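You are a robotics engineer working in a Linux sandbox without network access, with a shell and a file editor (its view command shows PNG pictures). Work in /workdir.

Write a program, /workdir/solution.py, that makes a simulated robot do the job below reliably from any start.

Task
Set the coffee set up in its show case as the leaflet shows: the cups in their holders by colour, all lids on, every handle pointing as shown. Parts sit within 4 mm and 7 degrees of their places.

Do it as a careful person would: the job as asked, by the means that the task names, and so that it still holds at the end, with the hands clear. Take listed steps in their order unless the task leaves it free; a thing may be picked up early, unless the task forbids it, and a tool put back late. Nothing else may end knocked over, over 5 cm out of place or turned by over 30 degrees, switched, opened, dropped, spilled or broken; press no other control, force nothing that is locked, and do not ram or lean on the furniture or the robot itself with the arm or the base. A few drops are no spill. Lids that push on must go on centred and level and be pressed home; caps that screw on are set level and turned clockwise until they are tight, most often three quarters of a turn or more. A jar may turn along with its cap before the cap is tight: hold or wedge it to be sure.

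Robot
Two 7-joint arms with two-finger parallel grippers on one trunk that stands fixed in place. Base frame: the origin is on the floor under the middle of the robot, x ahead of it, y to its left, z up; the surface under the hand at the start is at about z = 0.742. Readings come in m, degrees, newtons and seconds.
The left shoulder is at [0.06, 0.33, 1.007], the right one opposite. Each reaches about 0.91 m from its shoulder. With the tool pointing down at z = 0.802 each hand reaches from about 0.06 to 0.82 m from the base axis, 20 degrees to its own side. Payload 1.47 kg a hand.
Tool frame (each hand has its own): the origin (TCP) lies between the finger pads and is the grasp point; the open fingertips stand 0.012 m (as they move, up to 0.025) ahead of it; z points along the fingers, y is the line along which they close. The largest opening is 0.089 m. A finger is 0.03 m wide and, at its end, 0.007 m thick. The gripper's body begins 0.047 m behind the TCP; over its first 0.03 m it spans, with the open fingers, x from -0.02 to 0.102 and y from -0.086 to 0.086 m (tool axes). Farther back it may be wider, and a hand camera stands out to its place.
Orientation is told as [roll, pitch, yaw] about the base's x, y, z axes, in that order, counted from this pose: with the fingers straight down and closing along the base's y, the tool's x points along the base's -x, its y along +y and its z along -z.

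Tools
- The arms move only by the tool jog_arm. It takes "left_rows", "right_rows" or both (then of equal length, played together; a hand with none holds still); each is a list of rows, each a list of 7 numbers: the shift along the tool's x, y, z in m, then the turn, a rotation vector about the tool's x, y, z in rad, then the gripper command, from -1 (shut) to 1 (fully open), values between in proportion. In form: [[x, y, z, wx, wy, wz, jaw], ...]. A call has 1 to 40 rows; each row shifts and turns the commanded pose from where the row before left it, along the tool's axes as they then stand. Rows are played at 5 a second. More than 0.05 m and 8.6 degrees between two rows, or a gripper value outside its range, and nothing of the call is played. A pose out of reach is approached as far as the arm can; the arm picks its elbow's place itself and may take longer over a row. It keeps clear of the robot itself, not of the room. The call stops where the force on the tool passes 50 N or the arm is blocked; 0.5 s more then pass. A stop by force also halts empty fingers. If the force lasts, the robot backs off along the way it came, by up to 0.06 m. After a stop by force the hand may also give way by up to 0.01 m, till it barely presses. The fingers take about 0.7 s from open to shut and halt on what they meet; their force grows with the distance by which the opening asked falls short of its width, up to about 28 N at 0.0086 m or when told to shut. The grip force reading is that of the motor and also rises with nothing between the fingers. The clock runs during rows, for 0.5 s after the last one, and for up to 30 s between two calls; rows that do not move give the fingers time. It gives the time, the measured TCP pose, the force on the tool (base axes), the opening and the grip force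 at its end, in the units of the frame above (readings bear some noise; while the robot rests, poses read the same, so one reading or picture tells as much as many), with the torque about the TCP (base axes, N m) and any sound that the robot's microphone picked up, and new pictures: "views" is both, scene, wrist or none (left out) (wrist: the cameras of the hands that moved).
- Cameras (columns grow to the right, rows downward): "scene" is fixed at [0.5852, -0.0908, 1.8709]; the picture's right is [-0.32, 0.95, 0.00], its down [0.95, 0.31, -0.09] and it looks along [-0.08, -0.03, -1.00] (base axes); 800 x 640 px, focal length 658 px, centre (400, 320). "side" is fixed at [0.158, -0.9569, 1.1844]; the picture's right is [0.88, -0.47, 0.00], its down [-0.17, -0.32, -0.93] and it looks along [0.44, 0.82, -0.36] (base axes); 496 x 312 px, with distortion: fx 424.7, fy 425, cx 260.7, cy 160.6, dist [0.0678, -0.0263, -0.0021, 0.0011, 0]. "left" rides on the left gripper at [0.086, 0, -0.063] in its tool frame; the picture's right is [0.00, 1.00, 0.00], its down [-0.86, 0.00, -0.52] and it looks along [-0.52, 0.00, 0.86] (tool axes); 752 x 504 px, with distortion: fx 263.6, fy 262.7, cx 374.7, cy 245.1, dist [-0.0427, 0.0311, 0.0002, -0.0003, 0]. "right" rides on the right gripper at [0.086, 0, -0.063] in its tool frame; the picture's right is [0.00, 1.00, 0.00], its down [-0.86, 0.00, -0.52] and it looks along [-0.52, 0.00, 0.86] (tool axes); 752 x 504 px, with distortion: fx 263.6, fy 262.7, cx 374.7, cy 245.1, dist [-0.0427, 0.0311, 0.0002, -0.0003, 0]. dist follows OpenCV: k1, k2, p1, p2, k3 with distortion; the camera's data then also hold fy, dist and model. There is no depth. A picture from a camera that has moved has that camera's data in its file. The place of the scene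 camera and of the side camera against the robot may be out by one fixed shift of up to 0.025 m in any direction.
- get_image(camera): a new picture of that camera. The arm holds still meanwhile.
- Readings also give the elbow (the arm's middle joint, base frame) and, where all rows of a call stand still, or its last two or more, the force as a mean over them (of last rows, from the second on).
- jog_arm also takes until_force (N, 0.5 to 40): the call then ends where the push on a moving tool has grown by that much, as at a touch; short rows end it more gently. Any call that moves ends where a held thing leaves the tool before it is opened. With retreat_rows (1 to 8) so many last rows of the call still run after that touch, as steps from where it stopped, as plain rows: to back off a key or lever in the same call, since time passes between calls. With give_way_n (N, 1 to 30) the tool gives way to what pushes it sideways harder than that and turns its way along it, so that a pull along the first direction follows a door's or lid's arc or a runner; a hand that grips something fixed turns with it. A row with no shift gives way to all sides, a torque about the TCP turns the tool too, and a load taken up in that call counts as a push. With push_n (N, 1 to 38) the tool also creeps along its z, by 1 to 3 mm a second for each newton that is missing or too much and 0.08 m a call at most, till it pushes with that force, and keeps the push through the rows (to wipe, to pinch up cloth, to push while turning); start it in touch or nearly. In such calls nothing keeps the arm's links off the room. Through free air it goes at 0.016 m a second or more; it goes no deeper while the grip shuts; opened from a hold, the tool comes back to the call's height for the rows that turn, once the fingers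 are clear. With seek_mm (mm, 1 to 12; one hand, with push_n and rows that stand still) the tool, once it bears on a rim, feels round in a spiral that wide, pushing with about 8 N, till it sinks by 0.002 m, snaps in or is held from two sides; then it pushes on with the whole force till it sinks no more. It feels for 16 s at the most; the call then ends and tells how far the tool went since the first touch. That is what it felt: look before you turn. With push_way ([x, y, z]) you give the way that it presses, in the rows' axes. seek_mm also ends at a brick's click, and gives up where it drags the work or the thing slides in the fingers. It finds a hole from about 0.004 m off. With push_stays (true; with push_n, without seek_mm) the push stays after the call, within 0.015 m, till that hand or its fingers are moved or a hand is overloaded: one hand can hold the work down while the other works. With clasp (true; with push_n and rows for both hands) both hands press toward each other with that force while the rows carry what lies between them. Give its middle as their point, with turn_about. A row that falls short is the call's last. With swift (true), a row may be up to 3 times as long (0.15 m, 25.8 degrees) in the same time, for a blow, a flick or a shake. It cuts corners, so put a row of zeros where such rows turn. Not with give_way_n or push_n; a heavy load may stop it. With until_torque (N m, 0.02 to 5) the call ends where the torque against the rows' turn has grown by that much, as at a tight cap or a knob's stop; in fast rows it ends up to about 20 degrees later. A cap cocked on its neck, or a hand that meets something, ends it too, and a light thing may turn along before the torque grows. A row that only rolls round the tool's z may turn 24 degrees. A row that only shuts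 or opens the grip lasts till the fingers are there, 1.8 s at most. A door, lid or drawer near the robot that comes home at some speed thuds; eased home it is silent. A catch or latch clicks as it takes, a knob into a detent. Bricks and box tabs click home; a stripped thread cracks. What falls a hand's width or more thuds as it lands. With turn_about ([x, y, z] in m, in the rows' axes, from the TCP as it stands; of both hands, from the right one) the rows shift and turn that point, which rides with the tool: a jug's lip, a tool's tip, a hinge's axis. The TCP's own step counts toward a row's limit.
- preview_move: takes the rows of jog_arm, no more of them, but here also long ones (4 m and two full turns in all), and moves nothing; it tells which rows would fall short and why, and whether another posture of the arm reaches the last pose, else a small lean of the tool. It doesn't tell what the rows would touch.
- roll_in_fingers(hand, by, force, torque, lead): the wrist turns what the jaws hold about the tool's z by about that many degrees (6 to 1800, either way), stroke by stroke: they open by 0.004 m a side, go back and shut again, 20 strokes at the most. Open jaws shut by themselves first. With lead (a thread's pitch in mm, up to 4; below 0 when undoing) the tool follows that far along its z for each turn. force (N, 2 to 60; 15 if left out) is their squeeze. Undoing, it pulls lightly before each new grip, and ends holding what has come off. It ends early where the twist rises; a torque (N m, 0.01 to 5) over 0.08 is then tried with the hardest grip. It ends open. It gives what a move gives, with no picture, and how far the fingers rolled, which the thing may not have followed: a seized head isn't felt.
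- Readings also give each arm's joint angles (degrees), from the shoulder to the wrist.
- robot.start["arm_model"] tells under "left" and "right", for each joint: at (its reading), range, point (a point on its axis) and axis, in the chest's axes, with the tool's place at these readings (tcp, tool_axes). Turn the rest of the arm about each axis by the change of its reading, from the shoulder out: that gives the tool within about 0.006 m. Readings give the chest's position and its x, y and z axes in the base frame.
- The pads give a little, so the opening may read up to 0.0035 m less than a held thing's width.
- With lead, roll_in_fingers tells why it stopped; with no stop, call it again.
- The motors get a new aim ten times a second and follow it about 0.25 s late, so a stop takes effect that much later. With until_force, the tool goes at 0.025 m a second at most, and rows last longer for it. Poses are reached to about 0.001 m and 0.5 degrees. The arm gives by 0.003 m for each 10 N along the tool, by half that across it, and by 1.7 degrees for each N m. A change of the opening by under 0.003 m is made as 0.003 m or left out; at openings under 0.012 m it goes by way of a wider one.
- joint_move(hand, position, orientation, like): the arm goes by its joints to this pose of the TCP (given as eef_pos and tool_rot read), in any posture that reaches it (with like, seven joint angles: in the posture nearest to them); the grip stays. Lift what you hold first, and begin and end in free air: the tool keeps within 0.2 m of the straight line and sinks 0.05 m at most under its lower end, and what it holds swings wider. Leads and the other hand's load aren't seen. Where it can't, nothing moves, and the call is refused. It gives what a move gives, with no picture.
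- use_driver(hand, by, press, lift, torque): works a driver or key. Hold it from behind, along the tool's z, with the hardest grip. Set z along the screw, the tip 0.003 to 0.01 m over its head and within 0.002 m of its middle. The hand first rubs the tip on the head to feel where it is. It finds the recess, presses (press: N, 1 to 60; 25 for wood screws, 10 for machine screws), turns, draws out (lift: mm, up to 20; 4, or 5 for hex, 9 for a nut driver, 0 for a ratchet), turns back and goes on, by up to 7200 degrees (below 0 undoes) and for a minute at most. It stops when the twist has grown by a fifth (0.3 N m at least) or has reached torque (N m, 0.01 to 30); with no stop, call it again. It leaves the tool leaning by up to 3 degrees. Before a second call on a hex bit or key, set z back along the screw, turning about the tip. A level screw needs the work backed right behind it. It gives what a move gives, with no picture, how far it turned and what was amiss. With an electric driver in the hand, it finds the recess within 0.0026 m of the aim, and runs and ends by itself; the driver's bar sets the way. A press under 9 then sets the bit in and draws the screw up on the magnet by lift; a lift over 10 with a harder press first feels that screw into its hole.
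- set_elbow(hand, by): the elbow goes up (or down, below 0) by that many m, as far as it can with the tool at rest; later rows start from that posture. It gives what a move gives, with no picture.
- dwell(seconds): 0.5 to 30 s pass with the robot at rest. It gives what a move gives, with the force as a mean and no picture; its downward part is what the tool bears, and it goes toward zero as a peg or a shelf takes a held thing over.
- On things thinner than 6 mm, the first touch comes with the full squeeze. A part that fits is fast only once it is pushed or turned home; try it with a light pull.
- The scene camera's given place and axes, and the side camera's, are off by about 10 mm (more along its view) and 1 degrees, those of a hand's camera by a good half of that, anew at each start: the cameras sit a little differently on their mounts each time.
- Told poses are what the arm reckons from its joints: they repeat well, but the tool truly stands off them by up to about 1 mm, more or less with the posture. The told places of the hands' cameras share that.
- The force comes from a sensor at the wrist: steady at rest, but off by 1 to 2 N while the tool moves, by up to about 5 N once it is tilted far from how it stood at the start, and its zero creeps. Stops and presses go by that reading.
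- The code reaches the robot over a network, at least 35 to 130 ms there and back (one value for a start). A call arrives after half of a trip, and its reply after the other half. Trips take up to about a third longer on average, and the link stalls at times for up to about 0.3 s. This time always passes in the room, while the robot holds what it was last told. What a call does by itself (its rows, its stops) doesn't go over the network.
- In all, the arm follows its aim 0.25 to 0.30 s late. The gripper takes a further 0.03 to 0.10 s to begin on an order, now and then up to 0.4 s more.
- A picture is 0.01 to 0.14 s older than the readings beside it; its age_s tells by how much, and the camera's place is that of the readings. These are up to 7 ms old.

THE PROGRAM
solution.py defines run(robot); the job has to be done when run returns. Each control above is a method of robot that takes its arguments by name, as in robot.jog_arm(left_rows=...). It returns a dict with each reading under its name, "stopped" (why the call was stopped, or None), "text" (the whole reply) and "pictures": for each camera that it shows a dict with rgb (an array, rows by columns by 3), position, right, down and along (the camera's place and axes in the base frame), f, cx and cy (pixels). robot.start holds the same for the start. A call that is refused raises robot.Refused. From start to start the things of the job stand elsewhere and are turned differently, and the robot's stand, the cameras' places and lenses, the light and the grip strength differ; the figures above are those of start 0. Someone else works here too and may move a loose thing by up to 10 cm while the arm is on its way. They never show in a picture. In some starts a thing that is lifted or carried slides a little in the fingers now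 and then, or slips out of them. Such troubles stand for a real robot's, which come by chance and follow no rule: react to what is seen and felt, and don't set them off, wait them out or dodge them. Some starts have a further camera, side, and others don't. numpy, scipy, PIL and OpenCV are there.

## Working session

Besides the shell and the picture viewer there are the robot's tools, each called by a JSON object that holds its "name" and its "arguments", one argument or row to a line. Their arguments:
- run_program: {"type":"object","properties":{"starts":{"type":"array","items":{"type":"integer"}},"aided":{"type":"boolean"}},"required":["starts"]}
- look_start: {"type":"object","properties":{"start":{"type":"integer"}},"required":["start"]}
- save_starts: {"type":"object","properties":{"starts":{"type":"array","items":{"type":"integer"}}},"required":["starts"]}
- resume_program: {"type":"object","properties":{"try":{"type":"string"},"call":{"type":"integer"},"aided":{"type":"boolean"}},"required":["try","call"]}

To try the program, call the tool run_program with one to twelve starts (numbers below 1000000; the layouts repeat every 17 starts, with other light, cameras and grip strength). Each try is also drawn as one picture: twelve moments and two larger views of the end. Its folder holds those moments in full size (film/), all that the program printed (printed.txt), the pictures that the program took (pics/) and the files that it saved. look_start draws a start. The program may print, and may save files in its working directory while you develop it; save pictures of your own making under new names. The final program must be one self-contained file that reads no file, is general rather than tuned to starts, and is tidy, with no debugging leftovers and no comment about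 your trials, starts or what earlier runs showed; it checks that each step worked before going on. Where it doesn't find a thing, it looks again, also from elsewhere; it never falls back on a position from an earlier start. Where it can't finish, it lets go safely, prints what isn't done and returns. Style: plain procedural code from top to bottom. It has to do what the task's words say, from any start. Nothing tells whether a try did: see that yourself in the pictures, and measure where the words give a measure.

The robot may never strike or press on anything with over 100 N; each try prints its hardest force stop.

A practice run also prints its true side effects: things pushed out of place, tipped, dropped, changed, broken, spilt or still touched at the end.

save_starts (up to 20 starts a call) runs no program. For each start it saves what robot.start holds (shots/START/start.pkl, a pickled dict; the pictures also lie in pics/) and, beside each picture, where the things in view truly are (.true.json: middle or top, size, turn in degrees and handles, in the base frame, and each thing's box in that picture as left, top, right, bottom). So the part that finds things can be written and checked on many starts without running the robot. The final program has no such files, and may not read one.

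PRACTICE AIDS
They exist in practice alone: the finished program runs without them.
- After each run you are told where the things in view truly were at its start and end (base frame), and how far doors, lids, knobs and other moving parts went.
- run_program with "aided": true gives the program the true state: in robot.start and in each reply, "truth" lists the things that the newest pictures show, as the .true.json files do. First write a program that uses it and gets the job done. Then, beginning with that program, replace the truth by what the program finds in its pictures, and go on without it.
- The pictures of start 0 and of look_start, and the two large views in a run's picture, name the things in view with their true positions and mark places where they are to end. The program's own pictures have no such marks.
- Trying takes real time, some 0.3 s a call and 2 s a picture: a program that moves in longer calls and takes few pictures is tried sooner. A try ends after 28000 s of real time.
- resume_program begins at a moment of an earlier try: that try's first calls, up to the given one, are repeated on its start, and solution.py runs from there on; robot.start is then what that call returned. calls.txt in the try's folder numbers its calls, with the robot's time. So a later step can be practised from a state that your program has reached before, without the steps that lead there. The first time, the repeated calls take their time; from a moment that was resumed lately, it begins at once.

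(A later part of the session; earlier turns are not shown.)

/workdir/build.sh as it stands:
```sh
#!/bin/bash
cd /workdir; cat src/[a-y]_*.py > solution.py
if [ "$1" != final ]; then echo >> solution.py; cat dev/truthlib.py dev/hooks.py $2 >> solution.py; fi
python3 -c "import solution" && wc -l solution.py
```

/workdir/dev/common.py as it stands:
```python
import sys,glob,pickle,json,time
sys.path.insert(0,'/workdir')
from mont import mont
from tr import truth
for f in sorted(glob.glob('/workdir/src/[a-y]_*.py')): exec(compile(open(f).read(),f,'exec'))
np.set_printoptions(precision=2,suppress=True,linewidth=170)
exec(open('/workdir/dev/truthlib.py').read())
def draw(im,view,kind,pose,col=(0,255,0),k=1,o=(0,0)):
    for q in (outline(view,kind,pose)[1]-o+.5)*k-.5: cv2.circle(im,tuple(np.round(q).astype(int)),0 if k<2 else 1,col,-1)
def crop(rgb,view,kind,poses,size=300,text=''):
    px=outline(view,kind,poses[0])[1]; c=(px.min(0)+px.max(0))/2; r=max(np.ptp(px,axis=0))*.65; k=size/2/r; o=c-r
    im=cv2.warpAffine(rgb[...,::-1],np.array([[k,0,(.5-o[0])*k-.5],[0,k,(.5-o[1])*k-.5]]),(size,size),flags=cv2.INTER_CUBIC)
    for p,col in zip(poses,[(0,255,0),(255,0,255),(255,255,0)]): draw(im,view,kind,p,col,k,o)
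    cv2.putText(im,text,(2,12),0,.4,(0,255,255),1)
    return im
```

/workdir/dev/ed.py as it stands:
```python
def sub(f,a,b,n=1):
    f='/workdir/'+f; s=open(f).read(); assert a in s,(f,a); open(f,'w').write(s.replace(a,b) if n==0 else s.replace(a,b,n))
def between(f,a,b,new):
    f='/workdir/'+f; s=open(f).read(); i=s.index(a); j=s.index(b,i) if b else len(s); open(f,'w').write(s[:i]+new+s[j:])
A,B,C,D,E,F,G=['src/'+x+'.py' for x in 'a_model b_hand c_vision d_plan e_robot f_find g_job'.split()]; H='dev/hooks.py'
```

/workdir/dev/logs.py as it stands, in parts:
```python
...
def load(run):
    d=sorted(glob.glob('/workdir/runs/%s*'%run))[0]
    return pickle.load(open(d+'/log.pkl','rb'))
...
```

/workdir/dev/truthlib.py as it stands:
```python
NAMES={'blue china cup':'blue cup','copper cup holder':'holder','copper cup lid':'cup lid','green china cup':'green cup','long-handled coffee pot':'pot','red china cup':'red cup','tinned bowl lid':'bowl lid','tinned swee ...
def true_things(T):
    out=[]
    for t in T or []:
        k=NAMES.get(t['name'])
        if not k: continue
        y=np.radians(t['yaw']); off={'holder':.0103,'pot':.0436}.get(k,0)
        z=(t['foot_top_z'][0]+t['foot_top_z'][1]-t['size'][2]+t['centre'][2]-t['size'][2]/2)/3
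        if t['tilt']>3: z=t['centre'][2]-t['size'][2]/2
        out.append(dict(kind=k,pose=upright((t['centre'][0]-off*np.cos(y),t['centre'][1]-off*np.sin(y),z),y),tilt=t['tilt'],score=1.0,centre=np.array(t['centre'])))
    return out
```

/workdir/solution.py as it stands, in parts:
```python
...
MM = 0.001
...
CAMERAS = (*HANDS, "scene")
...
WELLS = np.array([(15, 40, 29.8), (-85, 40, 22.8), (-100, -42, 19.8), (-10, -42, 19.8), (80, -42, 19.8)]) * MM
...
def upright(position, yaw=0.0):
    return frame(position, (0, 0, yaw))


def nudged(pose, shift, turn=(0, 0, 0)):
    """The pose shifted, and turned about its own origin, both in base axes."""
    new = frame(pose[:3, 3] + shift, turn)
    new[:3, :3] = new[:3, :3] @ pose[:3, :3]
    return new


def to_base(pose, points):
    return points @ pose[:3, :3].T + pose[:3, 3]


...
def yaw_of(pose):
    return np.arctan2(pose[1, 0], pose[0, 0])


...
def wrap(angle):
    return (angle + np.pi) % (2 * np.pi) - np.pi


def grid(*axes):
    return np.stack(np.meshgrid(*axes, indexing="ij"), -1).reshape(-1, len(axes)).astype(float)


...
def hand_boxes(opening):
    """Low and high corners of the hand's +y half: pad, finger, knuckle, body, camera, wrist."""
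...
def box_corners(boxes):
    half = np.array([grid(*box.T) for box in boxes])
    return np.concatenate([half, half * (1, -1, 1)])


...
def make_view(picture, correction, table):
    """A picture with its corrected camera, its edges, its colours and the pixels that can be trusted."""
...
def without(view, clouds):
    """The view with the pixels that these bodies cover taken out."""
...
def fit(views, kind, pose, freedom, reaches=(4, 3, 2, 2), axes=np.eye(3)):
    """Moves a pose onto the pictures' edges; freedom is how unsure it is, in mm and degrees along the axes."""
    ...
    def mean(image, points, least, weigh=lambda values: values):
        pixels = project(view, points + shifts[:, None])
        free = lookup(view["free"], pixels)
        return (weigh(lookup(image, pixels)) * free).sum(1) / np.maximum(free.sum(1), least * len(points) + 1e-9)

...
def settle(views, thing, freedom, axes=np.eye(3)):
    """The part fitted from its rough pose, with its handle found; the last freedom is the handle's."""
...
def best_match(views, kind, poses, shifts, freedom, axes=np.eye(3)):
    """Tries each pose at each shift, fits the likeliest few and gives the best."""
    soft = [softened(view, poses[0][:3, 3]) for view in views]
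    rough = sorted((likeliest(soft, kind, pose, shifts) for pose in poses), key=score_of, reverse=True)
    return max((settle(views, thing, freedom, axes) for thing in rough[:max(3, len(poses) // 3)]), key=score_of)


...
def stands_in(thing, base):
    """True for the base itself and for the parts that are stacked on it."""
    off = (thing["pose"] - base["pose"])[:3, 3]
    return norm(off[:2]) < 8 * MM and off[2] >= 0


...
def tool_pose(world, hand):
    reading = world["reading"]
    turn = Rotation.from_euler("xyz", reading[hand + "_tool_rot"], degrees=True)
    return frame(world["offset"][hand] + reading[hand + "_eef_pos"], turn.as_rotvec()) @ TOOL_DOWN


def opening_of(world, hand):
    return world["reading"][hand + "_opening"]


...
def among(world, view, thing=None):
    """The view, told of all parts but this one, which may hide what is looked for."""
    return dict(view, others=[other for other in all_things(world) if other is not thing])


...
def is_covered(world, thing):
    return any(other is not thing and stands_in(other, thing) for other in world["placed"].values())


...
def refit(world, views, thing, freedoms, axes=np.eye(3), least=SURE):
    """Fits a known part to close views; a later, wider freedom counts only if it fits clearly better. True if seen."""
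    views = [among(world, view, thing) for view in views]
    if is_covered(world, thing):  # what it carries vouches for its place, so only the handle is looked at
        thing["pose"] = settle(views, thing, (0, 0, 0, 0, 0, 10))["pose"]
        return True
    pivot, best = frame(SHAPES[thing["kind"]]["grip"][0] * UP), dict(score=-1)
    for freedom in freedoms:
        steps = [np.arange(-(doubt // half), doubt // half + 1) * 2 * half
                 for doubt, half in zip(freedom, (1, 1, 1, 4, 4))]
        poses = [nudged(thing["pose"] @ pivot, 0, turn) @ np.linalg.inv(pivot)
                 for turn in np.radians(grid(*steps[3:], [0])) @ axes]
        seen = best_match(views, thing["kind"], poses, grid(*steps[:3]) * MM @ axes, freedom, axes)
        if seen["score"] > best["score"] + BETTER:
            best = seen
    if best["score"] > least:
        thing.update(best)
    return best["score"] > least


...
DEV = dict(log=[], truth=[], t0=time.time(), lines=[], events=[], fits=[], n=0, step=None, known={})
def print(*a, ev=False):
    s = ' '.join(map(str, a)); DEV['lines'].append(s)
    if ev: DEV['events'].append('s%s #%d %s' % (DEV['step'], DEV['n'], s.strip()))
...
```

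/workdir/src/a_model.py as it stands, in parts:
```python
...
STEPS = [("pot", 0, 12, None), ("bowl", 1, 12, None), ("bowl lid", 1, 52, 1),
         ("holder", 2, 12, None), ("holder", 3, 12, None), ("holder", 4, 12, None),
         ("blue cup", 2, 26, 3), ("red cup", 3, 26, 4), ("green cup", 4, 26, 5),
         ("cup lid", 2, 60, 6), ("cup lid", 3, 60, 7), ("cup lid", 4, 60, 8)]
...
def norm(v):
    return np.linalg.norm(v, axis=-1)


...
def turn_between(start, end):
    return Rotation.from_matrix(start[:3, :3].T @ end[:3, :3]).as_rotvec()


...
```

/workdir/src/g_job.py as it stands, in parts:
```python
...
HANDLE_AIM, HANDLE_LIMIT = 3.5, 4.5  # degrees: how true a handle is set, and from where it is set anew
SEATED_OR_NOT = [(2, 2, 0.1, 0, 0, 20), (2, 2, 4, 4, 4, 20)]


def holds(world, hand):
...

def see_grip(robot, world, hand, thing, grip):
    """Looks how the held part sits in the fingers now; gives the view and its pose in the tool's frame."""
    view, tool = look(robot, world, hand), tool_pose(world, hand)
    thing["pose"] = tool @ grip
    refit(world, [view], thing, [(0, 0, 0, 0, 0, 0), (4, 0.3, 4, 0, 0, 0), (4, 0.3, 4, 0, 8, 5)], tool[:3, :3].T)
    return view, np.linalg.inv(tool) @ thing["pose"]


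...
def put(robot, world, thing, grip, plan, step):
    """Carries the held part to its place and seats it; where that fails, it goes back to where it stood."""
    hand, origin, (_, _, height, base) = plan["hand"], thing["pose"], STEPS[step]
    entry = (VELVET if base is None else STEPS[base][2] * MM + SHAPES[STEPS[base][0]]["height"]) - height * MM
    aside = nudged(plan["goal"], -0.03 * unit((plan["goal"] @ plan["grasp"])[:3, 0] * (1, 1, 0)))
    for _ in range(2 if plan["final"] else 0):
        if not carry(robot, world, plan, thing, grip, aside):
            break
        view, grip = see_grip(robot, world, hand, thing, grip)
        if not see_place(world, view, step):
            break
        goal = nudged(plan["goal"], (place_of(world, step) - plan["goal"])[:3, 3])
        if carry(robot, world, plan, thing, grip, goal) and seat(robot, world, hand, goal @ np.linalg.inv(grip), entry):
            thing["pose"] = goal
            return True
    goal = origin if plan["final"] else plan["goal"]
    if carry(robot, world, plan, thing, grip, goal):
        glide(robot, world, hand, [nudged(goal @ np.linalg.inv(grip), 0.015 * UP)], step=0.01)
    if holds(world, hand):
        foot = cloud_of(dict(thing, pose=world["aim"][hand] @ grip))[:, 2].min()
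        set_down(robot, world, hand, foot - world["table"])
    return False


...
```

View /workdir/v/seg.png

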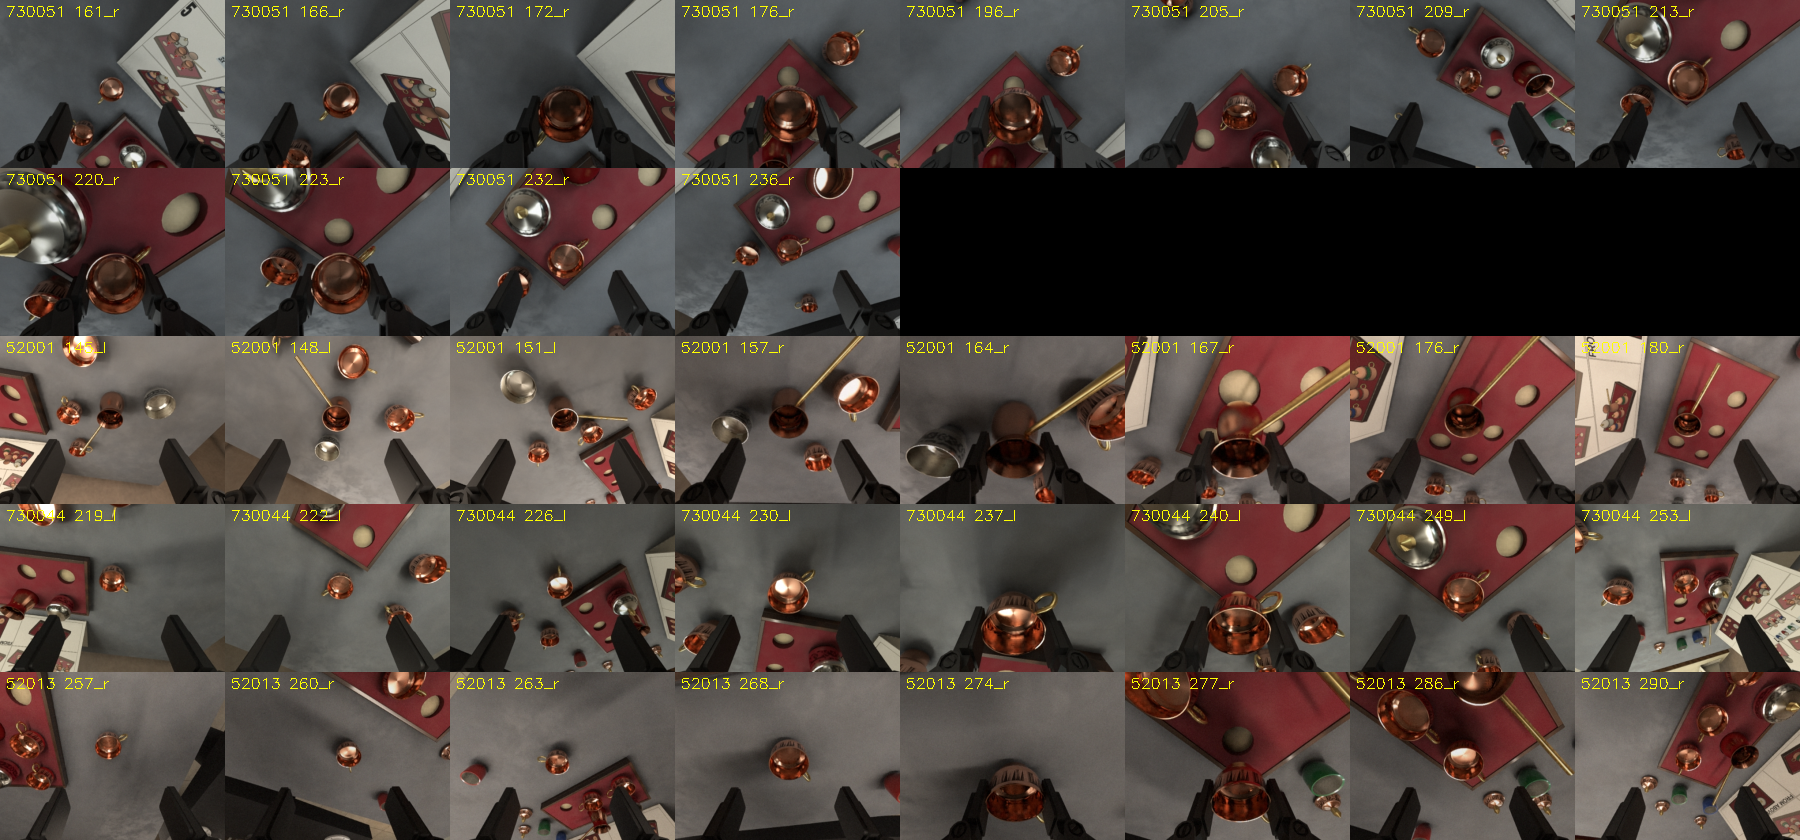

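{"name": "run_program", "arguments": {
  "starts": [107,116,730051,110,108],
  "aided": true
}}

```text
start 107: the program ran to its end; ended at 681 s after 433 calls; force stops 0; side effects: none; picture: runs/022_start107/film.png
truly, at the start (base frame, m): copper cup holder middle [0.464, -0.098, 0.762], turned -159.0 degrees; blue china cup middle [0.761, -0.413, 0.76], turned -153.0 degrees; copper cup lid middle [0.383, -0.431, 0.76], turned -102.0 degrees; copper cup holder middle [0.646, 0.016, 0.762], turned 91.0 degrees; red china cup middle [0.378, -0.356, 0.76], turned -13.0 degrees; copper cup lid middle [0.643, -0.59, 0.76], turned 164.0 degrees; copper cup holder middle [0.794, 0.045, 0.762], turned 102.0 degrees; green china cup middle [0.584, -0.437, 0.76], turned 144.0 degrees; copper cup lid middle [0.721, -0.495, 0.76], turned -60.0 degrees; tinned sweet bowl middle [0.554, 0.084, 0.763], turned 62.0 degrees; tinned bowl lid middle [0.494, -0.674, 0.76], turned -159.0 degrees; long-handled coffee pot middle [0.632, 0.183, 0.786], turned -166.0 degrees; velvet-lined show case middle [0.642, -0.224, 0.753], turned -94.0 degrees
truly, at the end (base frame, m): copper cup holder middle [0.594, -0.31, 0.774], turned -94.0 degrees; blue china cup middle [0.608, -0.121, 0.786], turned -128.0 degrees; copper cup lid middle [0.608, -0.122, 0.82], turned -62.0 degrees; copper cup holder middle [0.6, -0.221, 0.774], turned -93.0 degrees; red china cup middle [0.601, -0.209, 0.786], turned -3.0 degrees; copper cup lid middle [0.594, -0.3, 0.82], turned -171.0 degrees; copper cup holder middle [0.607, -0.131, 0.774], turned -94.0 degrees; green china cup middle [0.595, -0.299, 0.786], turned 155.0 degrees; copper cup lid middle [0.601, -0.21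, 0.82], turned -34.0 degrees; tinned sweet bowl middle [0.688, -0.143, 0.775], turned 43.0 degrees; tinned bowl lid middle [0.689, -0.143, 0.812], turned -104.0 degrees; long-handled coffee pot middle [0.678, -0.285, 0.798], turned -94.0 degrees
s3 #148 survey moved [('holder', 127)]
s11 #389 REFUSED joint_move it found no way there; nothing moved [0.08440360796934428, -0.6089345154656888, 1.037]
The coffee set is in its case. END 0.3/0/y0 1.0/0 1.5/0 0.9/0/y0 0.5/0/y1 1.2/0/y0 1.0/0 2.1/0 1.9/0 1.2/0 1.1/0 1.0/0 real 504

start 116: the program ran to its end; ended at 835 s after 529 calls; force stops 0; side effects: none; picture: runs/022_start116/film.png
truly, at the start (base frame, m): copper cup holder middle [0.592, 0.155, 0.757], turned 78.0 degrees; blue china cup middle [0.877, -0.338, 0.755], turned 159.0 degrees; copper cup lid middle [0.493, -0.375, 0.755], turned -114.0 degrees; copper cup holder middle [0.671, 0.132, 0.757], turned 88.0 degrees; red china cup middle [0.592, -0.269, 0.755], turned 5.0 degrees; copper cup lid middle [0.588, -0.405, 0.755], turned -90.0 degrees; copper cup holder middle [0.773, 0.128, 0.757], turned 11.0 degrees; green china cup middle [0.714, -0.278, 0.755], turned -114.0 degrees; copper cup lid middle [0.688, -0.362, 0.755], turned -162.0 degrees; tinned sweet bowl middle [0.533, 0.011, 0.758], turned 52.0 degrees; tinned bowl lid middle [0.626, -0.522, 0.755], turned -114.0 degrees; long-handled coffee pot middle [0.495, 0.254, 0.78], turned -179.0 degrees; velvet-lined show case middle [0.678, -0.074, 0.748], turned -90.0 degrees
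truly, at the end (base frame, m): copper cup holder middle [0.635, 0.015, 0.769], turned -88.0 degrees; blue china cup middle [0.635, 0.025, 0.781], turned 101.0 degrees; copper cup lid middle [0.636, -0.063, 0.815], turned -84.0 degrees; copper cup holder middle [0.637, -0.165, 0.769], turned -89.0 degrees; red china cup middle [0.636, -0.063, 0.781], turned 105.0 degrees; copper cup lid middle [0.637, -0.155, 0.815], turned -60.0 degrees; copper cup holder middle [0.636, -0.074, 0.769], turned -89.0 degrees; green china cup middle [0.638, -0.155, 0.781], turned -99.0 degrees; copper cup lid middle [0.636, 0.026, 0.815], turned -115.0 degrees; tinned sweet bowl middle [0.718, 0.012, 0.77], turned 69.0 degrees; tinned bowl lid middle [0.718, 0.011, 0.807], turned -70.0 degrees; long-handled coffee pot middle [0.718, -0.132, 0.792], turned -89.0 degrees
s0 #62 seat True 4
s1 #86 take False 0.01
s1 #89 survey moved [('bowl', 88)]
s3 #166 refit #166 see_grip holder True s0.67 moved [-0.3 -0.  -6.2] [0. 0. 0.] err[-0.2  0.2 -0.3] y0.4 tilt 0.1/1
s7 #285 STOP glide in row 4 (right hand): the held thing left the tool; the com
s7 #290 survey weak [('red cup', 0.54)] 5 of 5
s7 #290 survey moved [('red cup', 23)]
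s7 #300 hunt red cup [ 579.6 -266.7  764.7] ('s0.90', 'err[-0.9  0.1 -1. ] y0.0 tilt 38.7/40')
s9 #371 STOP glide in row 13 (right hand): the held thing left the tool; the co
s9 #376 survey moved [('cup lid', 132)]
s9 #390 STOP glide in row 11 (right hand): the held thing left the tool; the co
s9 #395 survey moved [('cup lid', 121)]
s9 #405 hunt cup lid [ 518.7 -152.4  754.7] ('s0.85', 'err[-0.5 -0.3 -0.3] y0.0 tilt 0.0/0')
s9 #416 STOP glide in row 9 (right hand): the held thing left the tool; the com
s9 #421 survey moved [('cup lid', 79)]
s9 #431 hunt cup lid [530.6 -74.1 754.7] ('s0.84', 'err[ 0.2 -0.1 -0.3] y0.0 tilt 0.0/0')
The coffee set is in its case. END 1.0/0/y1 1.0/0 0.2/0 1.5/0/y2 0.4/0/y1 1.1/0/y1 1.4/0 1.0/0 2.2/0 0.2/0 1.0/0 1.4/0 real 619

start 730051: the program ran to its end; ended at 966 s after 566 calls; force stops 0; side effects: none; picture: runs/022_start730051/film.png
truly, at the start (base frame, m): copper cup holder middle [0.401, -0.038, 0.756], turned 58.0 degrees; blue china cup middle [0.714, -0.472, 0.753], turned -75.0 degrees; copper cup lid middle [0.401, -0.43, 0.753], turned 69.0 degrees; copper cup holder middle [0.652, -0.006, 0.756], turned 83.0 degrees; red china cup middle [0.472, -0.332, 0.753], turned 91.0 degrees; copper cup lid middle [0.626, -0.51, 0.753], turned -62.0 degrees; copper cup holder middle [0.766, 0.006, 0.756], turned -179.0 degrees; green china cup middle [0.634, -0.417, 0.753], turned -6.0 degrees; copper cup lid middle [0.717, -0.554, 0.753], turned -115.0 degrees; tinned sweet bowl middle [0.377, 0.064, 0.756], turned -123.0 degrees; tinned bowl lid middle [0.425, -0.588, 0.753], turned -17.0 degrees; long-handled coffee pot middle [0.636, 0.134, 0.779], turned 116.0 degrees; velvet-lined show case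 middle [0.658, -0.211, 0.746], turned -92.0 degrees
truly, at the end (base frame, m): copper cup holder middle [0.613, -0.299, 0.768], turned -92.0 degrees; blue china cup middle [0.621, -0.109, 0.779], turned -47.0 degrees; copper cup lid middle [0.621, -0.109, 0.813], turned 113.0 degrees; copper cup holder middle [0.615, -0.21, 0.768], turned -92.0 degrees; red china cup middle [0.616, -0.2, 0.779], turned 102.0 degrees; copper cup lid middle [0.617, -0.199, 0.813], turned -35.0 degrees; copper cup holder middle [0.62, -0.12, 0.768], turned -90.0 degrees; green china cup middle [0.614, -0.288, 0.779], turned 5.0 degrees; copper cup lid middle [0.615, -0.289, 0.813], turned -88.0 degrees; tinned sweet bowl middle [0.701, -0.127, 0.768], turned -156.0 degrees; tinned bowl lid middle [0.701, -0.127, 0.805], turned 41.0 degrees; long-handled coffee pot middle [0.696, -0.271, 0.791], turned -92.0 degrees
s0 #37 survey weak [('red cup', 0.52)] 12 of 12
s0 #85 twist 4.6 > 0.3
s1 #87 survey weak [('red cup', 0.48)] 11 of 11
s2 #117 survey weak [('red cup', 0.53)] 10 of 10
s2 #133 refit #133 see_grip bowl lid True s0.77 moved [ 0.   0.3 -2.7] [0. 0. 0.] err[-0.3 -0.8  1.6] y0.0 tilt 0.2/0
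s3 #147 survey weak [('red cup', 0.49)] 9 of 9
s3 #163 refit #163 see_grip holder True s0.89 moved [ 1.6 -2.5 -1.7] [ 6.8 -6.8 -0.1] err[ 2.3 -3.4 -1. ] y-2.9 tilt 9.8/0
s3 #178 seat False 7
s3 #196 seat False 7
s3 #204 survey weak [('red cup', 0.51)] 9 of 9
s3 #218 STOP glide in row 5 (left hand): the held thing left the tool; the comm
s3 #223 survey weak [('red cup', 0.49)] 9 of 9
s3 #223 survey moved [('holder', 36)]
s3 #233 hunt holder [756.1 -14.6 754.8] ('s0.80', 'err[ 2.  -0.8  0.4] y-3.2 tilt 0.0/0')
s4 #260 survey weak [('red cup', 0.5)] 8 of 8
s5 #290 survey weak [('red cup', 0.46)] 7 of 7
s5 #304 STOP glide in row 4 (right hand): the held thing left the tool; the com
s5 #309 survey weak [('red cup', 0.5)] 7 of 7
s5 #325 refit #325 see_grip holder True s0.61 moved [-0.5 -1.2 -4.1] [0. 0. 0.] err[ 1.2 -2.3  1.2] y-1.0 tilt 0.1/2
s6 #339 survey weak [('red cup', 0.49)] 6 of 6
s7 #369 survey weak [('red cup', 0.48)] 5 of 5
s7 #378 hunt red cup [ 703.6 -176.6  764.4] None
The coffee set is in its case. END 0.1/0/y0 0.5/0 0.5/0 0.7/0/y2 1.1/0/y0 0.9/0/y0 1.6/0 0.6/0 1.7/0 1.6/0 0.8/0 1.8/0 real 758

start 110: the program ran to its end; ended at 723 s after 431 calls; force stops 0; side effects: none; picture: runs/022_start110/film.png
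truly, at the start (base frame, m): copper cup holder middle [0.669, 0.291, 0.756], turned 106.0 degrees; blue china cup middle [0.85, -0.338, 0.754], turned -173.0 degrees; copper cup lid middle [0.485, -0.364, 0.754], turned -45.0 degrees; copper cup holder middle [0.609, 0.188, 0.756], turned 106.0 degrees; red china cup middle [0.504, -0.258, 0.754], turned 121.0 degrees; copper cup lid middle [0.654, -0.354, 0.754], turned -66.0 degrees; copper cup holder middle [0.829, 0.24, 0.756], turned 113.0 degrees; green china cup middle [0.755, -0.287, 0.754], turned 6.0 degrees; copper cup lid middle [0.741, -0.44, 0.754], turned 61.0 degrees; tinned sweet bowl middle [0.557, 0.392, 0.757], turned 68.0 degrees; tinned bowl lid middle [0.622, -0.48, 0.754], turned -146.0 degrees; long-handled coffee pot middle [0.379, -0.014, 0.779], turned 130.0 degrees; velvet-lined show case middle [0.652, -0.067, 0.747], turned -91.0 degrees
truly, at the end (base frame, m): copper cup holder middle [0.611, 0.023, 0.768], turned -90.0 degrees; blue china cup middle [0.611, 0.033, 0.78], turned -143.0 degrees; copper cup lid middle [0.61, -0.055, 0.814], turned -16.0 degrees; copper cup holder middle [0.609, -0.156, 0.768], turned -90.0 degrees; red china cup middle [0.61, -0.056, 0.78], turned 136.0 degrees; copper cup lid middle [0.611, 0.034, 0.814], turned -36.0 degrees; copper cup holder middle [0.609, -0.067, 0.768], turned -91.0 degrees; green china cup middle [0.61, -0.147, 0.78], turned 24.0 degrees; copper cup lid middle [0.61, -0.146, 0.814], turned 91.0 degrees; tinned sweet bowl middle [0.692, 0.018, 0.769], turned 37.0 degrees; tinned bowl lid middle [0.693, 0.018, 0.806], turned -102.0 degrees; long-handled coffee pot middle [0.692, -0.126, 0.791], turned -90.0 degrees
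s4 #178 survey moved [('holder', 119)]
The coffee set is in its case. END 0.5/0/y1 1.6/0 0.9/0 0.9/0/y1 1.1/0/y0 0.7/0/y1 1.1/0 0.4/0 1.6/0 0.8/0 1.3/0 1.4/0 real 522

start 108: the program ran to its end; ended at 849 s after 499 calls; force stops 0; side effects: none; picture: runs/022_start108/film.png
truly, at the start (base frame, m): copper cup holder middle [0.436, -0.078, 0.753], turned -38.0 degrees; blue china cup middle [0.731, -0.403, 0.75], turned -127.0 degrees; copper cup lid middle [0.327, -0.439, 0.75], turned -2.0 degrees; copper cup holder middle [0.653, 0.074, 0.753], turned 49.0 degrees; red china cup middle [0.449, -0.294, 0.75], turned 30.0 degrees; copper cup lid middle [0.536, -0.489, 0.75], turned 167.0 degrees; copper cup holder middle [0.776, 0.037, 0.753], turned 99.0 degrees; green china cup middle [0.59, -0.4, 0.75], turned -166.0 degrees; copper cup lid middle [0.771, -0.491, 0.75], turned -89.0 degrees; tinned sweet bowl middle [0.56, 0.149, 0.753], turned 153.0 degrees; tinned bowl lid middle [0.645, -0.637, 0.75], turned -104.0 degrees; long-handled coffee pot middle [0.71, 0.229, 0.776], turned -76.0 degrees; velvet-lined show case middle [0.651, -0.172, 0.743], turned -94.0 degrees
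truly, at the end (base frame, m): copper cup holder middle [0.603, -0.259, 0.765], turned -94.0 degrees; blue china cup middle [0.617, -0.07, 0.776], turned -101.0 degrees; copper cup lid middle [0.617, -0.07, 0.81], turned 36.0 degrees; copper cup holder middle [0.616, -0.08, 0.765], turned -94.0 degrees; red china cup middle [0.61, -0.158, 0.776], turned 41.0 degrees; copper cup lid middle [0.604, -0.248, 0.81], turned -167.0 degrees; copper cup holder middle [0.609, -0.169, 0.765], turned -94.0 degrees; green china cup middle [0.604, -0.248, 0.776], turned -156.0 degrees; copper cup lid middle [0.611, -0.158, 0.81], turned -64.0 degrees; tinned sweet bowl middle [0.697, -0.091, 0.765], turned 133.0 degrees; tinned bowl lid middle [0.697, -0.091, 0.802], turned -49.0 degrees; long-handled coffee pot middle [0.686, -0.234, 0.788], turned -94.0 degrees
s4 #178 survey moved [('holder', 114)]
s4 #194 refit #194 see_grip holder True s0.82 moved [ 0.1 -0.6  1.4] [-1.4  3.9  0.2] err[ 1.1 -0.4  1.9] y-0.3 tilt 3.9/3
s5 #224 refit #224 see_grip holder True s0.76 moved [ 0.2 -2.2 -4.2] [0. 0. 0.] err[ 0.2 -2.9 -1.1] y0.0 tilt 0.1/1
s5 #225 STOP glide in row 4 (right hand): the held thing left the tool; the com
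s5 #231 survey extra [] missed [('holder', 0, array([ 603.9, -248.8,  742.7]))]
s5 #231 survey weak [] 6 of 7
s5 #241 hunt holder [ 612.3 -256.   760.3] ('s0.78', 'err[ 0.4  0.7 -0.9] y-0.6 tilt 0.0/0')
s5 #261 twist 9.7 > 1.2
s9 #367 STOP glide in row 5 (right hand): the held thing left the tool; the com
s9 #386 STOP glide in row 8 (right hand): the held thing left the tool; the com
s9 #391 survey moved [('cup lid', 77)]
s9 #401 hunt cup lid [ 357.6 -366.8  750.3] ('s0.86', 'err[0.7 0.1 0.3] y0.0 tilt 0.0/0')
The coffee set is in its case. END 1.1/0/y0 1.0/0 1.0/0 0.9/0/y0 0.6/0/y0 0.6/0/y0 1.2/0 1.1/0 1.0/0 1.2/0 1.6/0 1.0/0 real 636
```

```bash
cd /workdir && cat > /tmp/e.py <<'EOF'
exec(open('dev/ed.py').read())
sub(G,'''SEATED_OR_NOT = [(2, 2, 0.1, 0, 0, 20), (2, 2, 4, 4, 4, 20)]
''','''SEATED_OR_NOT = [(2, 2, 0.1, 0, 0, 20), (2, 2, 4, 4, 4, 20)]
AS_TAKEN, SLID, TILTED = (0, 0, 0, 0, 0, 0), (4, 0.3, 4, 0, 0, 0), (4, 0.3, 4, 0, 8, 5)  # freedoms in the fingers
''')
sub(G,'def see_grip(robot, world, hand, thing, grip):','def see_grip(robot, world, hand, thing, grip, freedoms):')
sub(G,'[(0, 0, 0, 0, 0, 0), (4, 0.3, 4, 0, 0, 0), (4, 0.3, 4, 0, 8, 5)], tool','freedoms, tool')
sub(G,'''    hand, origin, (_, _, height, base) = plan["hand"], thing["pose"], STEPS[step]
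''','''    hand, origin, first_grip, (height, base) = plan["hand"], thing["pose"], grip, STEPS[step][2:]
''')
sub(G,'''        view, grip = see_grip(robot, world, hand, thing, grip)
''','''        if np.degrees(norm(turn_between(first_grip, grip))) < 3:
            view, grip = see_grip(robot, world, hand, thing, grip, [AS_TAKEN, SLID, TILTED])
        else:  # a tilt is hard to judge along the part's axis, so one that led to no seat isn't believed again
            view, grip = see_grip(robot, world, hand, thing, first_grip, [AS_TAKEN, SLID])
''')
EOF
python3 /tmp/e.py; ./build.sh; awk 'length>120{print FILENAME": "FNR}' src/*.py
```

```text
1636 solution.py
```

{"name": "run_program", "arguments": {
  "starts": [730051],
  "aided": true
}}

```text
start 730051: the program ran to its end; ended at 823 s after 520 calls; force stops 0; side effects: none; picture: runs/023_start730051/film.png
truly, at the start (base frame, m): copper cup holder middle [0.401, -0.038, 0.756], turned 58.0 degrees; blue china cup middle [0.714, -0.472, 0.753], turned -75.0 degrees; copper cup lid middle [0.401, -0.43, 0.753], turned 69.0 degrees; copper cup holder middle [0.652, -0.006, 0.756], turned 83.0 degrees; red china cup middle [0.472, -0.332, 0.753], turned 91.0 degrees; copper cup lid middle [0.626, -0.51, 0.753], turned -62.0 degrees; copper cup holder middle [0.766, 0.006, 0.756], turned -179.0 degrees; green china cup middle [0.634, -0.417, 0.753], turned -6.0 degrees; copper cup lid middle [0.717, -0.554, 0.753], turned -115.0 degrees; tinned sweet bowl middle [0.377, 0.064, 0.756], turned -123.0 degrees; tinned bowl lid middle [0.425, -0.588, 0.753], turned -17.0 degrees; long-handled coffee pot middle [0.636, 0.134, 0.779], turned 116.0 degrees; velvet-lined show case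 middle [0.658, -0.211, 0.746], turned -92.0 degrees
truly, at the end (base frame, m): copper cup holder middle [0.614, -0.3, 0.768], turned -93.0 degrees; blue china cup middle [0.619, -0.109, 0.779], turned -49.0 degrees; copper cup lid middle [0.62, -0.11, 0.813], turned 110.0 degrees; copper cup holder middle [0.616, -0.211, 0.768], turned -93.0 degrees; red china cup middle [0.617, -0.201, 0.779], turned 107.0 degrees; copper cup lid middle [0.617, -0.2, 0.813], turned -35.0 degrees; copper cup holder middle [0.618, -0.12, 0.768], turned -92.0 degrees; green china cup middle [0.614, -0.289, 0.779], turned 5.0 degrees; copper cup lid middle [0.615, -0.289, 0.813], turned -89.0 degrees; tinned sweet bowl middle [0.701, -0.126, 0.768], turned -155.0 degrees; tinned bowl lid middle [0.702, -0.126, 0.805], turned 41.0 degrees; long-handled coffee pot middle [0.696, -0.271, 0.791], turned -91.0 degrees
s0 #60 seat True 3
s1 #96 seat True 4
s4 #185 STOP glide in row 5 (right hand): the held thing left the tool; the com
s4 #185 seat False 0
s4 #190 survey extra [] missed [('holder', 0, array([ 617.3, -199.8,  745.7]))]
s4 #190 survey weak [] 7 of 8
s4 #200 hunt holder [ 624.8 -202.1  763.3] ('s0.74', 'err[ 0.3  0.3 -1.5] y-0.1 tilt 0.0/0')
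s4 #220 twist 4.1 > 1.4
s5 #247 seat True 4
s11 #447 home False [-1.7  3.5  0. ] tilt 0.0 yaw 0.0
s11 #447 REVIEW [3, 5] [0.6, 5.0, 1.2, 4.8]
s11 #467 twist 5.0 > 0.8
s11 #507 twist 4.8 > 1.5
s11 #518 home False [-3.6  0.3  0. ] tilt 0.0 yaw 2.7
s11 #518 home False [-1.7  3.5  0. ] tilt 0.0 yaw 0.0
The coffee set is in its case. END 0.7/0/y1 1.5/0 1.8/0 1.3/0/y0 1.3/0/y-1 1.4/0/y-1 0.8/0 1.6/0 0.9/0 0.7/0 0.8/0 1.8/0 real 622
```

```bash
cd /workdir && ./build.sh final; grep -c "DEV\|truth" solution.py
```

```text
1519 solution.py
0
```

```bash
cd /workdir && grep -h "^cal" runs/02[23]_start730051/trace.txt; grep -v "odd\|^ \[" runs/023_start730051/trace.txt | awk '/^STEP 3/,/^STEP 6/' | grep -v "plan\|take" | cut -c1-150; echo ...; grep -v "odd\|^ \[" runs/023_start730051/trace.txt | awk '/refit #447/,0' | grep "holder\|REVIEW\|twist" | cut -c1-150
```

```text
cal left err[-0.6 -0.2 -0.6] y0.2 tilt 0.0/0 [3.7 3.1 7.2]
cal right err[ 0.  -0.4  1.2] y-1.1 tilt 0.0/0 [-2.5  3.5 -6.3]
cal left err[-0.6 -0.3 -0.8] y0.2 tilt 0.0/0 [3.5 3.4 7.5]
cal right err[ 0.4 -0.5  0.2] y-0.9 tilt 0.0/0 [-2.7  3.  -5.2]
STEP 3 holder #135 t 211.5 real 152
  refit #153 see_grip holder True s0.81 moved [-0.8  0.7  0.6] [0. 0. 0.] err[-0.  -0.4 -0.2] y-1.7 tilt 0.1/0
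   touch #156 [-0.4  0.2  0.1] [0.1, 0.1, 0.2] [-0.01, -0.04, -0.01]
  seat True 1
  refit #165 check_on holder True s0.76 moved [-0.4  0.6 -0.1] [0.  0.  0.5] err[ 0.1 -0.5 -0.4] y-1.5 tilt 0.0/0
  home True [-0.4  0.6 -0.1] tilt 0.0 yaw 0.7
STEP 4 holder #165 t 257.3 real 186
  refit #183 see_grip holder True s0.57 moved [0. 0. 0.] [0. 0. 0.] err[ 1.3  0.4 -0.5] y-1.9 tilt 0.2/0
   STOP glide in row 5 (right hand): the held thing left the tool; the com
  seat False 0
The holder slipped out of the fingers.
  survey extra [] missed [('holder', 0, array([ 617.3, -199.8,  745.7]))]
  survey weak [] 7 of 8
  hunt holder [ 624.8 -202.1  763.3] ('s0.74', 'err[ 0.3  0.3 -1.5] y-0.1 tilt 0.0/0')
  home True [ 1.5  0.  -1.2] tilt 0.0 yaw -4.1
  home True [ 1.5  0.  -1.2] tilt 0.0 yaw -4.1
  refit #220 check_on holder True s0.75 moved [-0.2  0.4 -0. ] [ 0.   0.  -1.4] err[ 0.3 -0.5 -0.4] y-1.3 tilt 0.0/0
  twist 4.1 > 1.4
STEP 5 holder #220 t 355.8 real 270
  refit #238 see_grip holder True s0.68 moved [ 0.5 -0.1 -2. ] [0. 0. 0.] err[1.2 0.6 0.3] y-0.7 tilt 0.0/1
   touch #241 [0.5 0.4 9.8] [1.1, 0.0, -0.2] [0.0, -0.01, 0.0]
   touch #243 [-0.2  0.6 10.5] [0.8, 0.6, 0.3] [0.05, 0.03, -0.01]
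   touch #245 [-0.8 -1.2 11.7] [-0.2, -0.2, 0.4] [0.0, -0.01, 0.0]
   touch #247 [0.7 0.  0.9] [0.3, -0.1, 0.6] [0.01, 0.07, 0.0]
  seat True 4
  refit #256 check_on holder True s0.76 moved [ 1.5 -0.3 -0. ] [ 0.   0.  -0.8] err[ 0.6 -0.7 -0.4] y-1.7 tilt 0.0/0
  home True [ 1.5 -0.3 -0. ] tilt 0.0 yaw -0.7
STEP 6 blue cup #256 t 409.9 real 315
...
  refit #447 review holder True s0.74 moved [0. 0. 0.] [ 0.   0.  -4.7] err[ 0.5 -0.4 -0.3] y-5.8 tilt 0.0/0
  refit #447 review holder True s0.79 moved [0. 0. 0.] [ 0.   0.  -0.2] err[ 0.5 -0.  -0.4] y-1.2 tilt 0.0/0
  refit #447 review holder True s0.78 moved [0. 0. 0.] [0.  0.  4.3] err[ 0.3 -1.1 -0.3] y3.0 tilt 0.0/0
REVIEW [3, 5] [0.6, 5.0, 1.2, 4.8]
  plan holder [ 619.4 -109.8] s0.78 err[ 0.3 -1.1 -0.3] y3.0 tilt 0.0/0 right cost -1.0 final lean 0>0 j7 -116>-111 slack 123 123
  refit #451 take holder True s0.78 moved [0. 0. 0.] [ 0.   0.  -3.1] err[ 0.3 -1.1 -0.3] y-0.1 tilt 0.0/0
  refit #457 take holder True s0.78 moved [0. 0. 0.] [ 0.   0.  -0.9] err[ 1.1 -0.3 -0.3] y-0.9 tilt 0.0/1
  refit #467 check_on holder True s0.78 moved [0. 0. 0.] [ 0.   0.  -0.8] err[ 0.9 -0.3 -0.3] y-1.8 tilt 0.0/0
  twist 5.0 > 0.8
  plan holder [ 614.9 -290.1] s0.74 err[ 0.5 -0.4 -0.3] y-5.8 tilt 0.0/0 right cost -1.0 final lean 0>0 j7 -63>-68 slack 168 168
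  refit #471 take holder True s0.74 moved [0. 0. 0.] [ 0.   0.  -5.7] err[ 0.5 -0.4 -0.3] y-11.5 tilt 0.0/0
  refit #477 take holder True s0.74 moved [0. 0. 0.] [0. 0. 0.] err[ 0.6 -0.4 -0.3] y-11.5 tilt 0.0/0
  refit #487 check_on holder True s0.74 moved [0. 0. 0.] [0.  0.  7.1] err[ 0.4 -0.3 -0.3] y-3.8 tilt 0.0/0
  plan holder [ 614.9 -290.1] s0.74 err[ 0.4 -0.3 -0.3] y-3.8 tilt 0.0/0 right cost -1.0 final lean 0>0 j7 105>112 slack 168 168
  refit #491 take holder True s0.74 moved [0. 0. 0.] [0.  0.  4.2] err[ 0.4 -0.3 -0.3] y0.4 tilt 0.0/0
  refit #497 take holder True s0.74 moved [0. 0. 0.] [ 0.   0.  -0.2] err[ 0.5 -0.4 -0.3] y0.2 tilt 0.0/0
  refit #507 check_on holder True s0.74 moved [0. 0. 0.] [ 0.   0.  -1.5] err[ 0.5 -0.4 -0.3] y-1.5 tilt 0.0/0
  twist 4.8 > 1.5
  refit #518 review holder True s0.74 moved [0. 0. 0.] [ 0.   0.  -1.1] err[ 0.5 -0.4 -0.3] y-2.6 tilt 0.0/0
  refit #518 review holder True s0.79 moved [0. 0. 0.] [0.  0.  0.1] err[ 0.5 -0.  -0.4] y-1.1 tilt 0.0/0
  refit #518 review holder True s0.78 moved [0. 0. 0.] [0.  0.  3.5] err[ 0.9 -0.3 -0.3] y1.7 tilt 0.0/0
REVIEW [] [0.8, 2.7, 1.1, 2.6]
```

```bash
cd /workdir && cat dev/logs.py | head -40; nproc; cat > dev/cov.py <<'EOF'
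import sys,glob,pickle,numpy as np,cv2
sys.path.insert(0,'/workdir')
from multiprocessing import Pool
from solution import *
exec(open('/workdir/dev/truthlib.py').read())
np.set_printoptions(precision=1,suppress=True,linewidth=200)
def mk(e):
    w=e['world']; cam=e['cam']; pic=dict(e['pic'],rgb=cv2.imdecode(e['png'],1)); w.setdefault('offset',{c:np.zeros(3) for c in CAMERAS})
    pic['position']=w['offset'][cam]+pic['position']
    v=make_view(pic,w['correction'][cam],w['table'])
    return without(v,to_base(tool_pose(w,cam),box_corners(hand_boxes(opening_of(w,cam))[:3])))
def aligned(view,thing,fr,reaches):
    p=fit([view],thing['kind'],thing['pose'],(fr,fr,0,0,0,0),reaches)
    return dict(view,pose=nudged(view['pose'],(thing['pose']-p)[:3,3]))
def aligned2(view,thing):
    p=best_match([view],thing['kind'],[thing['pose']],grid(*[np.arange(-4,5,2)]*2,[0])*MM,(2,2,0,0,0,10))['pose']
    return dict(view,pose=nudged(view['pose'],(thing['pose']-p)[:3,3]))
def bytop(w,view,thing):
    top=max((o for o in w['placed'].values() if stands_in(o,thing)),key=lambda o:o['pose'][2,3])
    p=fit([among(w,view,top)],top['kind'],top['pose'],(3,3,0,0,0,0),(6,4,3,2,2))
    return dict(view,pose=nudged(view['pose'],(top['pose']-p)[:3,3]))
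def variants(w,views,thing):
    V=[among(w,v,thing) for v in views]; F=(0,0,0,0,0,10)
    return [settle(V,thing,F),settle(V,thing,(2,2,0,0,0,10)),settle([aligned(v,thing,3,(5,4,3,2,2)) for v in V],thing,F),
            settle([aligned2(v,thing) for v in V],thing,F),settle([bytop(w,v,thing) for v in V],thing,F),
            settle([aligned(bytop(w,v,thing),thing,1,(2,2,2)) for v in V],thing,F)]
def job(d):
    cv2.setNumThreads(1)
    L=pickle.load(open(d+'/log.pkl','rb')); out=[]
    idx=[i for i,e in enumerate(L) if e['by']=='review' and e['cam']!='scene']
    if len(idx)<3: return out
    groups=[('review',idx[:3])]
    co=[i for i,e in enumerate(L) if e['by']=='check_on' and e['step']>=10]
    groups+=[('pair',[i,i+1]) for i in co if i+1 in co]
    groups+=[('one',[i]) for i,e in enumerate(L) if i>idx[2] and e['by']=='take']
    for name,g in groups:
        w=L[g[0]]['world']; views=[mk(L[i]) for i in g]
        T=[t for i in g for t in true_things(L[i]['truth']) if t['kind']=='holder']
        for s in (3,4,5):
            if s not in w['placed'] or not T: continue
            th=w['placed'][s]; t=min(T,key=lambda t:norm((t['pose']-th['pose'])[:3,3]))
            if norm((t['pose']-th['pose'])[:3,3])>.01: continue
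            if name!='review' and norm((tool_pose(L[g[0]]['world'],L[g[0]]['cam'])-th['pose'])[:2,3])>.03: continue
            for off in (0,9,-9):
                th['pose']=upright(th['pose'][:3,3],yaw_of(t['pose'])+np.radians(off))
                out.append((d,name,s,off,np.array([np.degrees(wrap(yaw_of(r['pose'])-yaw_of(t['pose']))) for r in variants(w,views,th)])))
    return out
if __name__=='__main__':
    ds=[p[:-8] for p in sorted(glob.glob('/workdir/runs/02*/log.pkl')+glob.glob('/workdir/runs/016*/log.pkl'))]
    R=sum(Pool(6).map(job,ds),[])
    for name in ('review','pair','one'):
        for off in (0,9,-9):
            E=np.array([r[4] for r in R if r[1]==name and r[3]==off])
            if len(E): print(name,off,len(E),'rms',np.sqrt((E**2).mean(0)),'max',abs(E).max(0))
EOF
OMP_NUM_THREADS=1 python3 dev/cov.py
```

```text
exec(open('/workdir/dev/common.py').read())
def load(run):
    d=sorted(glob.glob('/workdir/runs/%s*'%run))[0]
    return pickle.load(open(d+'/log.pkl','rb'))
def rgb_of(e): return cv2.imdecode(e['png'],1)
def view_of(e,corr=None):
    w=e['world']; cam=e['cam']
    v=make_view(dict(e['pic'],rgb=rgb_of(e)),(corr or w['correction'])[cam],w['table'])
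    if cam in HANDS:
        v=without(v,to_base(tool_pose(w,cam),box_corners(hand_boxes(opening_of(w,cam))[:3])))
    return v
def near(e,kind,p):
    c=[t for t in true_things(e['truth']) if t['kind']==kind]
    return min(c,key=lambda t:norm(t['pose'][:3,3]-p)) if c else None
2
review 0 36 rms [1.8 0.8 0.7 1.6 1.8 1.1] max [5.5 1.6 2.3 6.7 3.9 2.9]
review 9 36 rms [1.8 0.8 0.9 1.5 1.8 1.3] max [5.5 1.6 2.3 6.  3.9 2.6]
review -9 36 rms [1.8 1.2 1.4 1.8 1.8 1.5] max [5.5 3.1 2.5 5.2 3.9 2.7]
pair 0 28 rms [1.7 1.1 0.8 1.8 2.8 1.9] max [3.8 2.9 1.9 7.6 5.5 4.6]
pair 9 28 rms [1.7 1.2 1.1 2.3 2.7 2. ] max [3.8 2.9 2.3 7.2 5.5 4.6]
pair -9 28 rms [1.7 1.3 1.4 3.4 3.1 2. ] max [3.8 2.7 2.9 9.5 5.5 4.5]
one 0 8 rms [4.3 3.9 3.9 4.2 3.6 3.1] max [11.8 10.8 10.8 10.7  6.   5.3]
one 9 8 rms [5.8 5.1 5.1 7.3 4.8 5. ] max [11.8 10.8 10.8 13.   9.2 10.5]
one -9 8 rms [6.6 5.1 6.  6.4 5.4 5.1] max [11.8 10.8 10.8 10.6  9.   9. ]
```

```bash
cd /workdir && cat > /tmp/e.py <<'EOF'
exec(open('dev/ed.py').read())
sub(F,'''    if is_covered(world, thing):  # what it carries vouches for its place, so only the handle is looked at
        thing["pose"] = settle(views, thing, (0, 0, 0, 0, 0, 10))["pose"]
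        return True
''','''    if is_covered(world, thing):  # what it carries vouches for its place; its handle is judged from several sides
        if len(views) > 1:
            thing["pose"] = upright(thing["pose"][:3, 3], yaw_of(settle(views, thing, (2, 2, 0, 0, 0, 10))["pose"]))
        return True
''')
EOF
python3 /tmp/e.py; ./build.sh final; cat > dev/casedrift.py <<'EOF'
import sys,glob,pickle,numpy as np
sys.path.insert(0,'/workdir')
from solution import *
exec(open('/workdir/dev/truthlib.py').read())
np.set_printoptions(precision=1,suppress=True,linewidth=200)
P=np.c_[WELLS[1:,:2],np.zeros(4)]; A=[]
for p in sorted(glob.glob('/workdir/runs/02*/log.pkl')+glob.glob('/workdir/runs/01[0356]*/log.pkl')):
    L=pickle.load(open(p,'rb')); C=[t for e in L for t in true_things(e['truth']) if t['kind']=='case']
    if not C: continue
    c0=[e for e in L if e['step']==0][0]['world']['case']; c1=L[-1]['world']['case']; t=C[-1]['pose']
    a,b=(norm((to_base(c,P)-to_base(t,P))[:,:2])*1e3 for c in (c0,c1)); A.append((a,b))
    print(p.split('/')[-2],a,b,'yaw %.1f %.1f'%tuple(np.degrees(yaw_of(c)-yaw_of(t)) for c in (c0,c1)))
print(np.sqrt((np.array(A)**2).mean((0,2))),np.array(A).max((0,2)))
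EOF
python3 dev/casedrift.py
```

```text
1520 solution.py
010_start2 [1.  1.3 1.  0.8] [0.9 1.  0.8 0.5] yaw -0.3 -0.2
010_start3 [0.7 1.3 1.1 1.4] [0.9 1.  0.5 0.3] yaw -0.5 -0.4
010_start4 [0.7 0.7 0.7 0.6] [1.4 1.4 1.3 1.3] yaw 0.0 0.0
013_start6 [1.3 2.3 2.1 2.5] [3.4 3.4 1.4 0.8] yaw -0.7 -1.3
013_start7 [1.5 1.9 1.  1. ] [3.  3.1 1.6 0.2] yaw -0.7 -1.0
015_start12 [0.6 0.9 0.5 0.8] [0.6 0.9 0.5 0.8] yaw -0.4 -0.4
015_start15 [2.  1.9 0.3 1.7] [2.  1.9 0.3 1.7] yaw -1.1 -1.1
015_start16 [0.4 0.5 0.5 0.6] [0.4 0.5 0.5 0.6] yaw -0.1 -0.1
016_start12 [1.1 1.5 0.9 1. ] [0.6 0.8 0.4 0.4] yaw -0.6 -0.3
016_start15 [2.  1.8 0.3 1.5] [4.  3.6 1.4 0.9] yaw -1.1 -1.4
016_start16 [1.4 1.9 1.1 2.1] [2.4 2.4 0.8 1.1] yaw -1.1 -1.1
021_start107 [1.9 1.9 2.  2. ] [1.2 0.9 1.6 2.3] yaw -0.0 -0.5
021_start116 [0.6 0.4 0.2 0.4] [0.8 1.4 1.2 1.5] yaw -0.2 0.5
021_start52001 [1.9 1.7 1.7 1.7] [1.9 1.9 1.9 1.9] yaw 0.1 0.0
022_start107 [2. 2. 2. 2.] [0.8 0.1 0.9 1.9] yaw 0.0 -0.6
022_start108 [0.9 1.3 0.9 0.9] [0.8 0.7 0.2 0.4] yaw -0.4 -0.4
022_start110 [1.  1.1 0.6 0.3] [2.  1.9 0.7 0.4] yaw 0.4 0.7
022_start116 [0.4 0.6 0.5 0.6] [0.7 1.  0.8 0.8] yaw 0.1 0.2
022_start730051 [2.  1.9 0.5 1.5] [3.9 3.5 2.  0.8] yaw -1.1 -1.0
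023_start730051 [2.  1.9 0.6 0.8] [3.7 3.4 1.9 0.6] yaw -0.9 -1.0
[1.4 1.7] [2.5 4. ]
```

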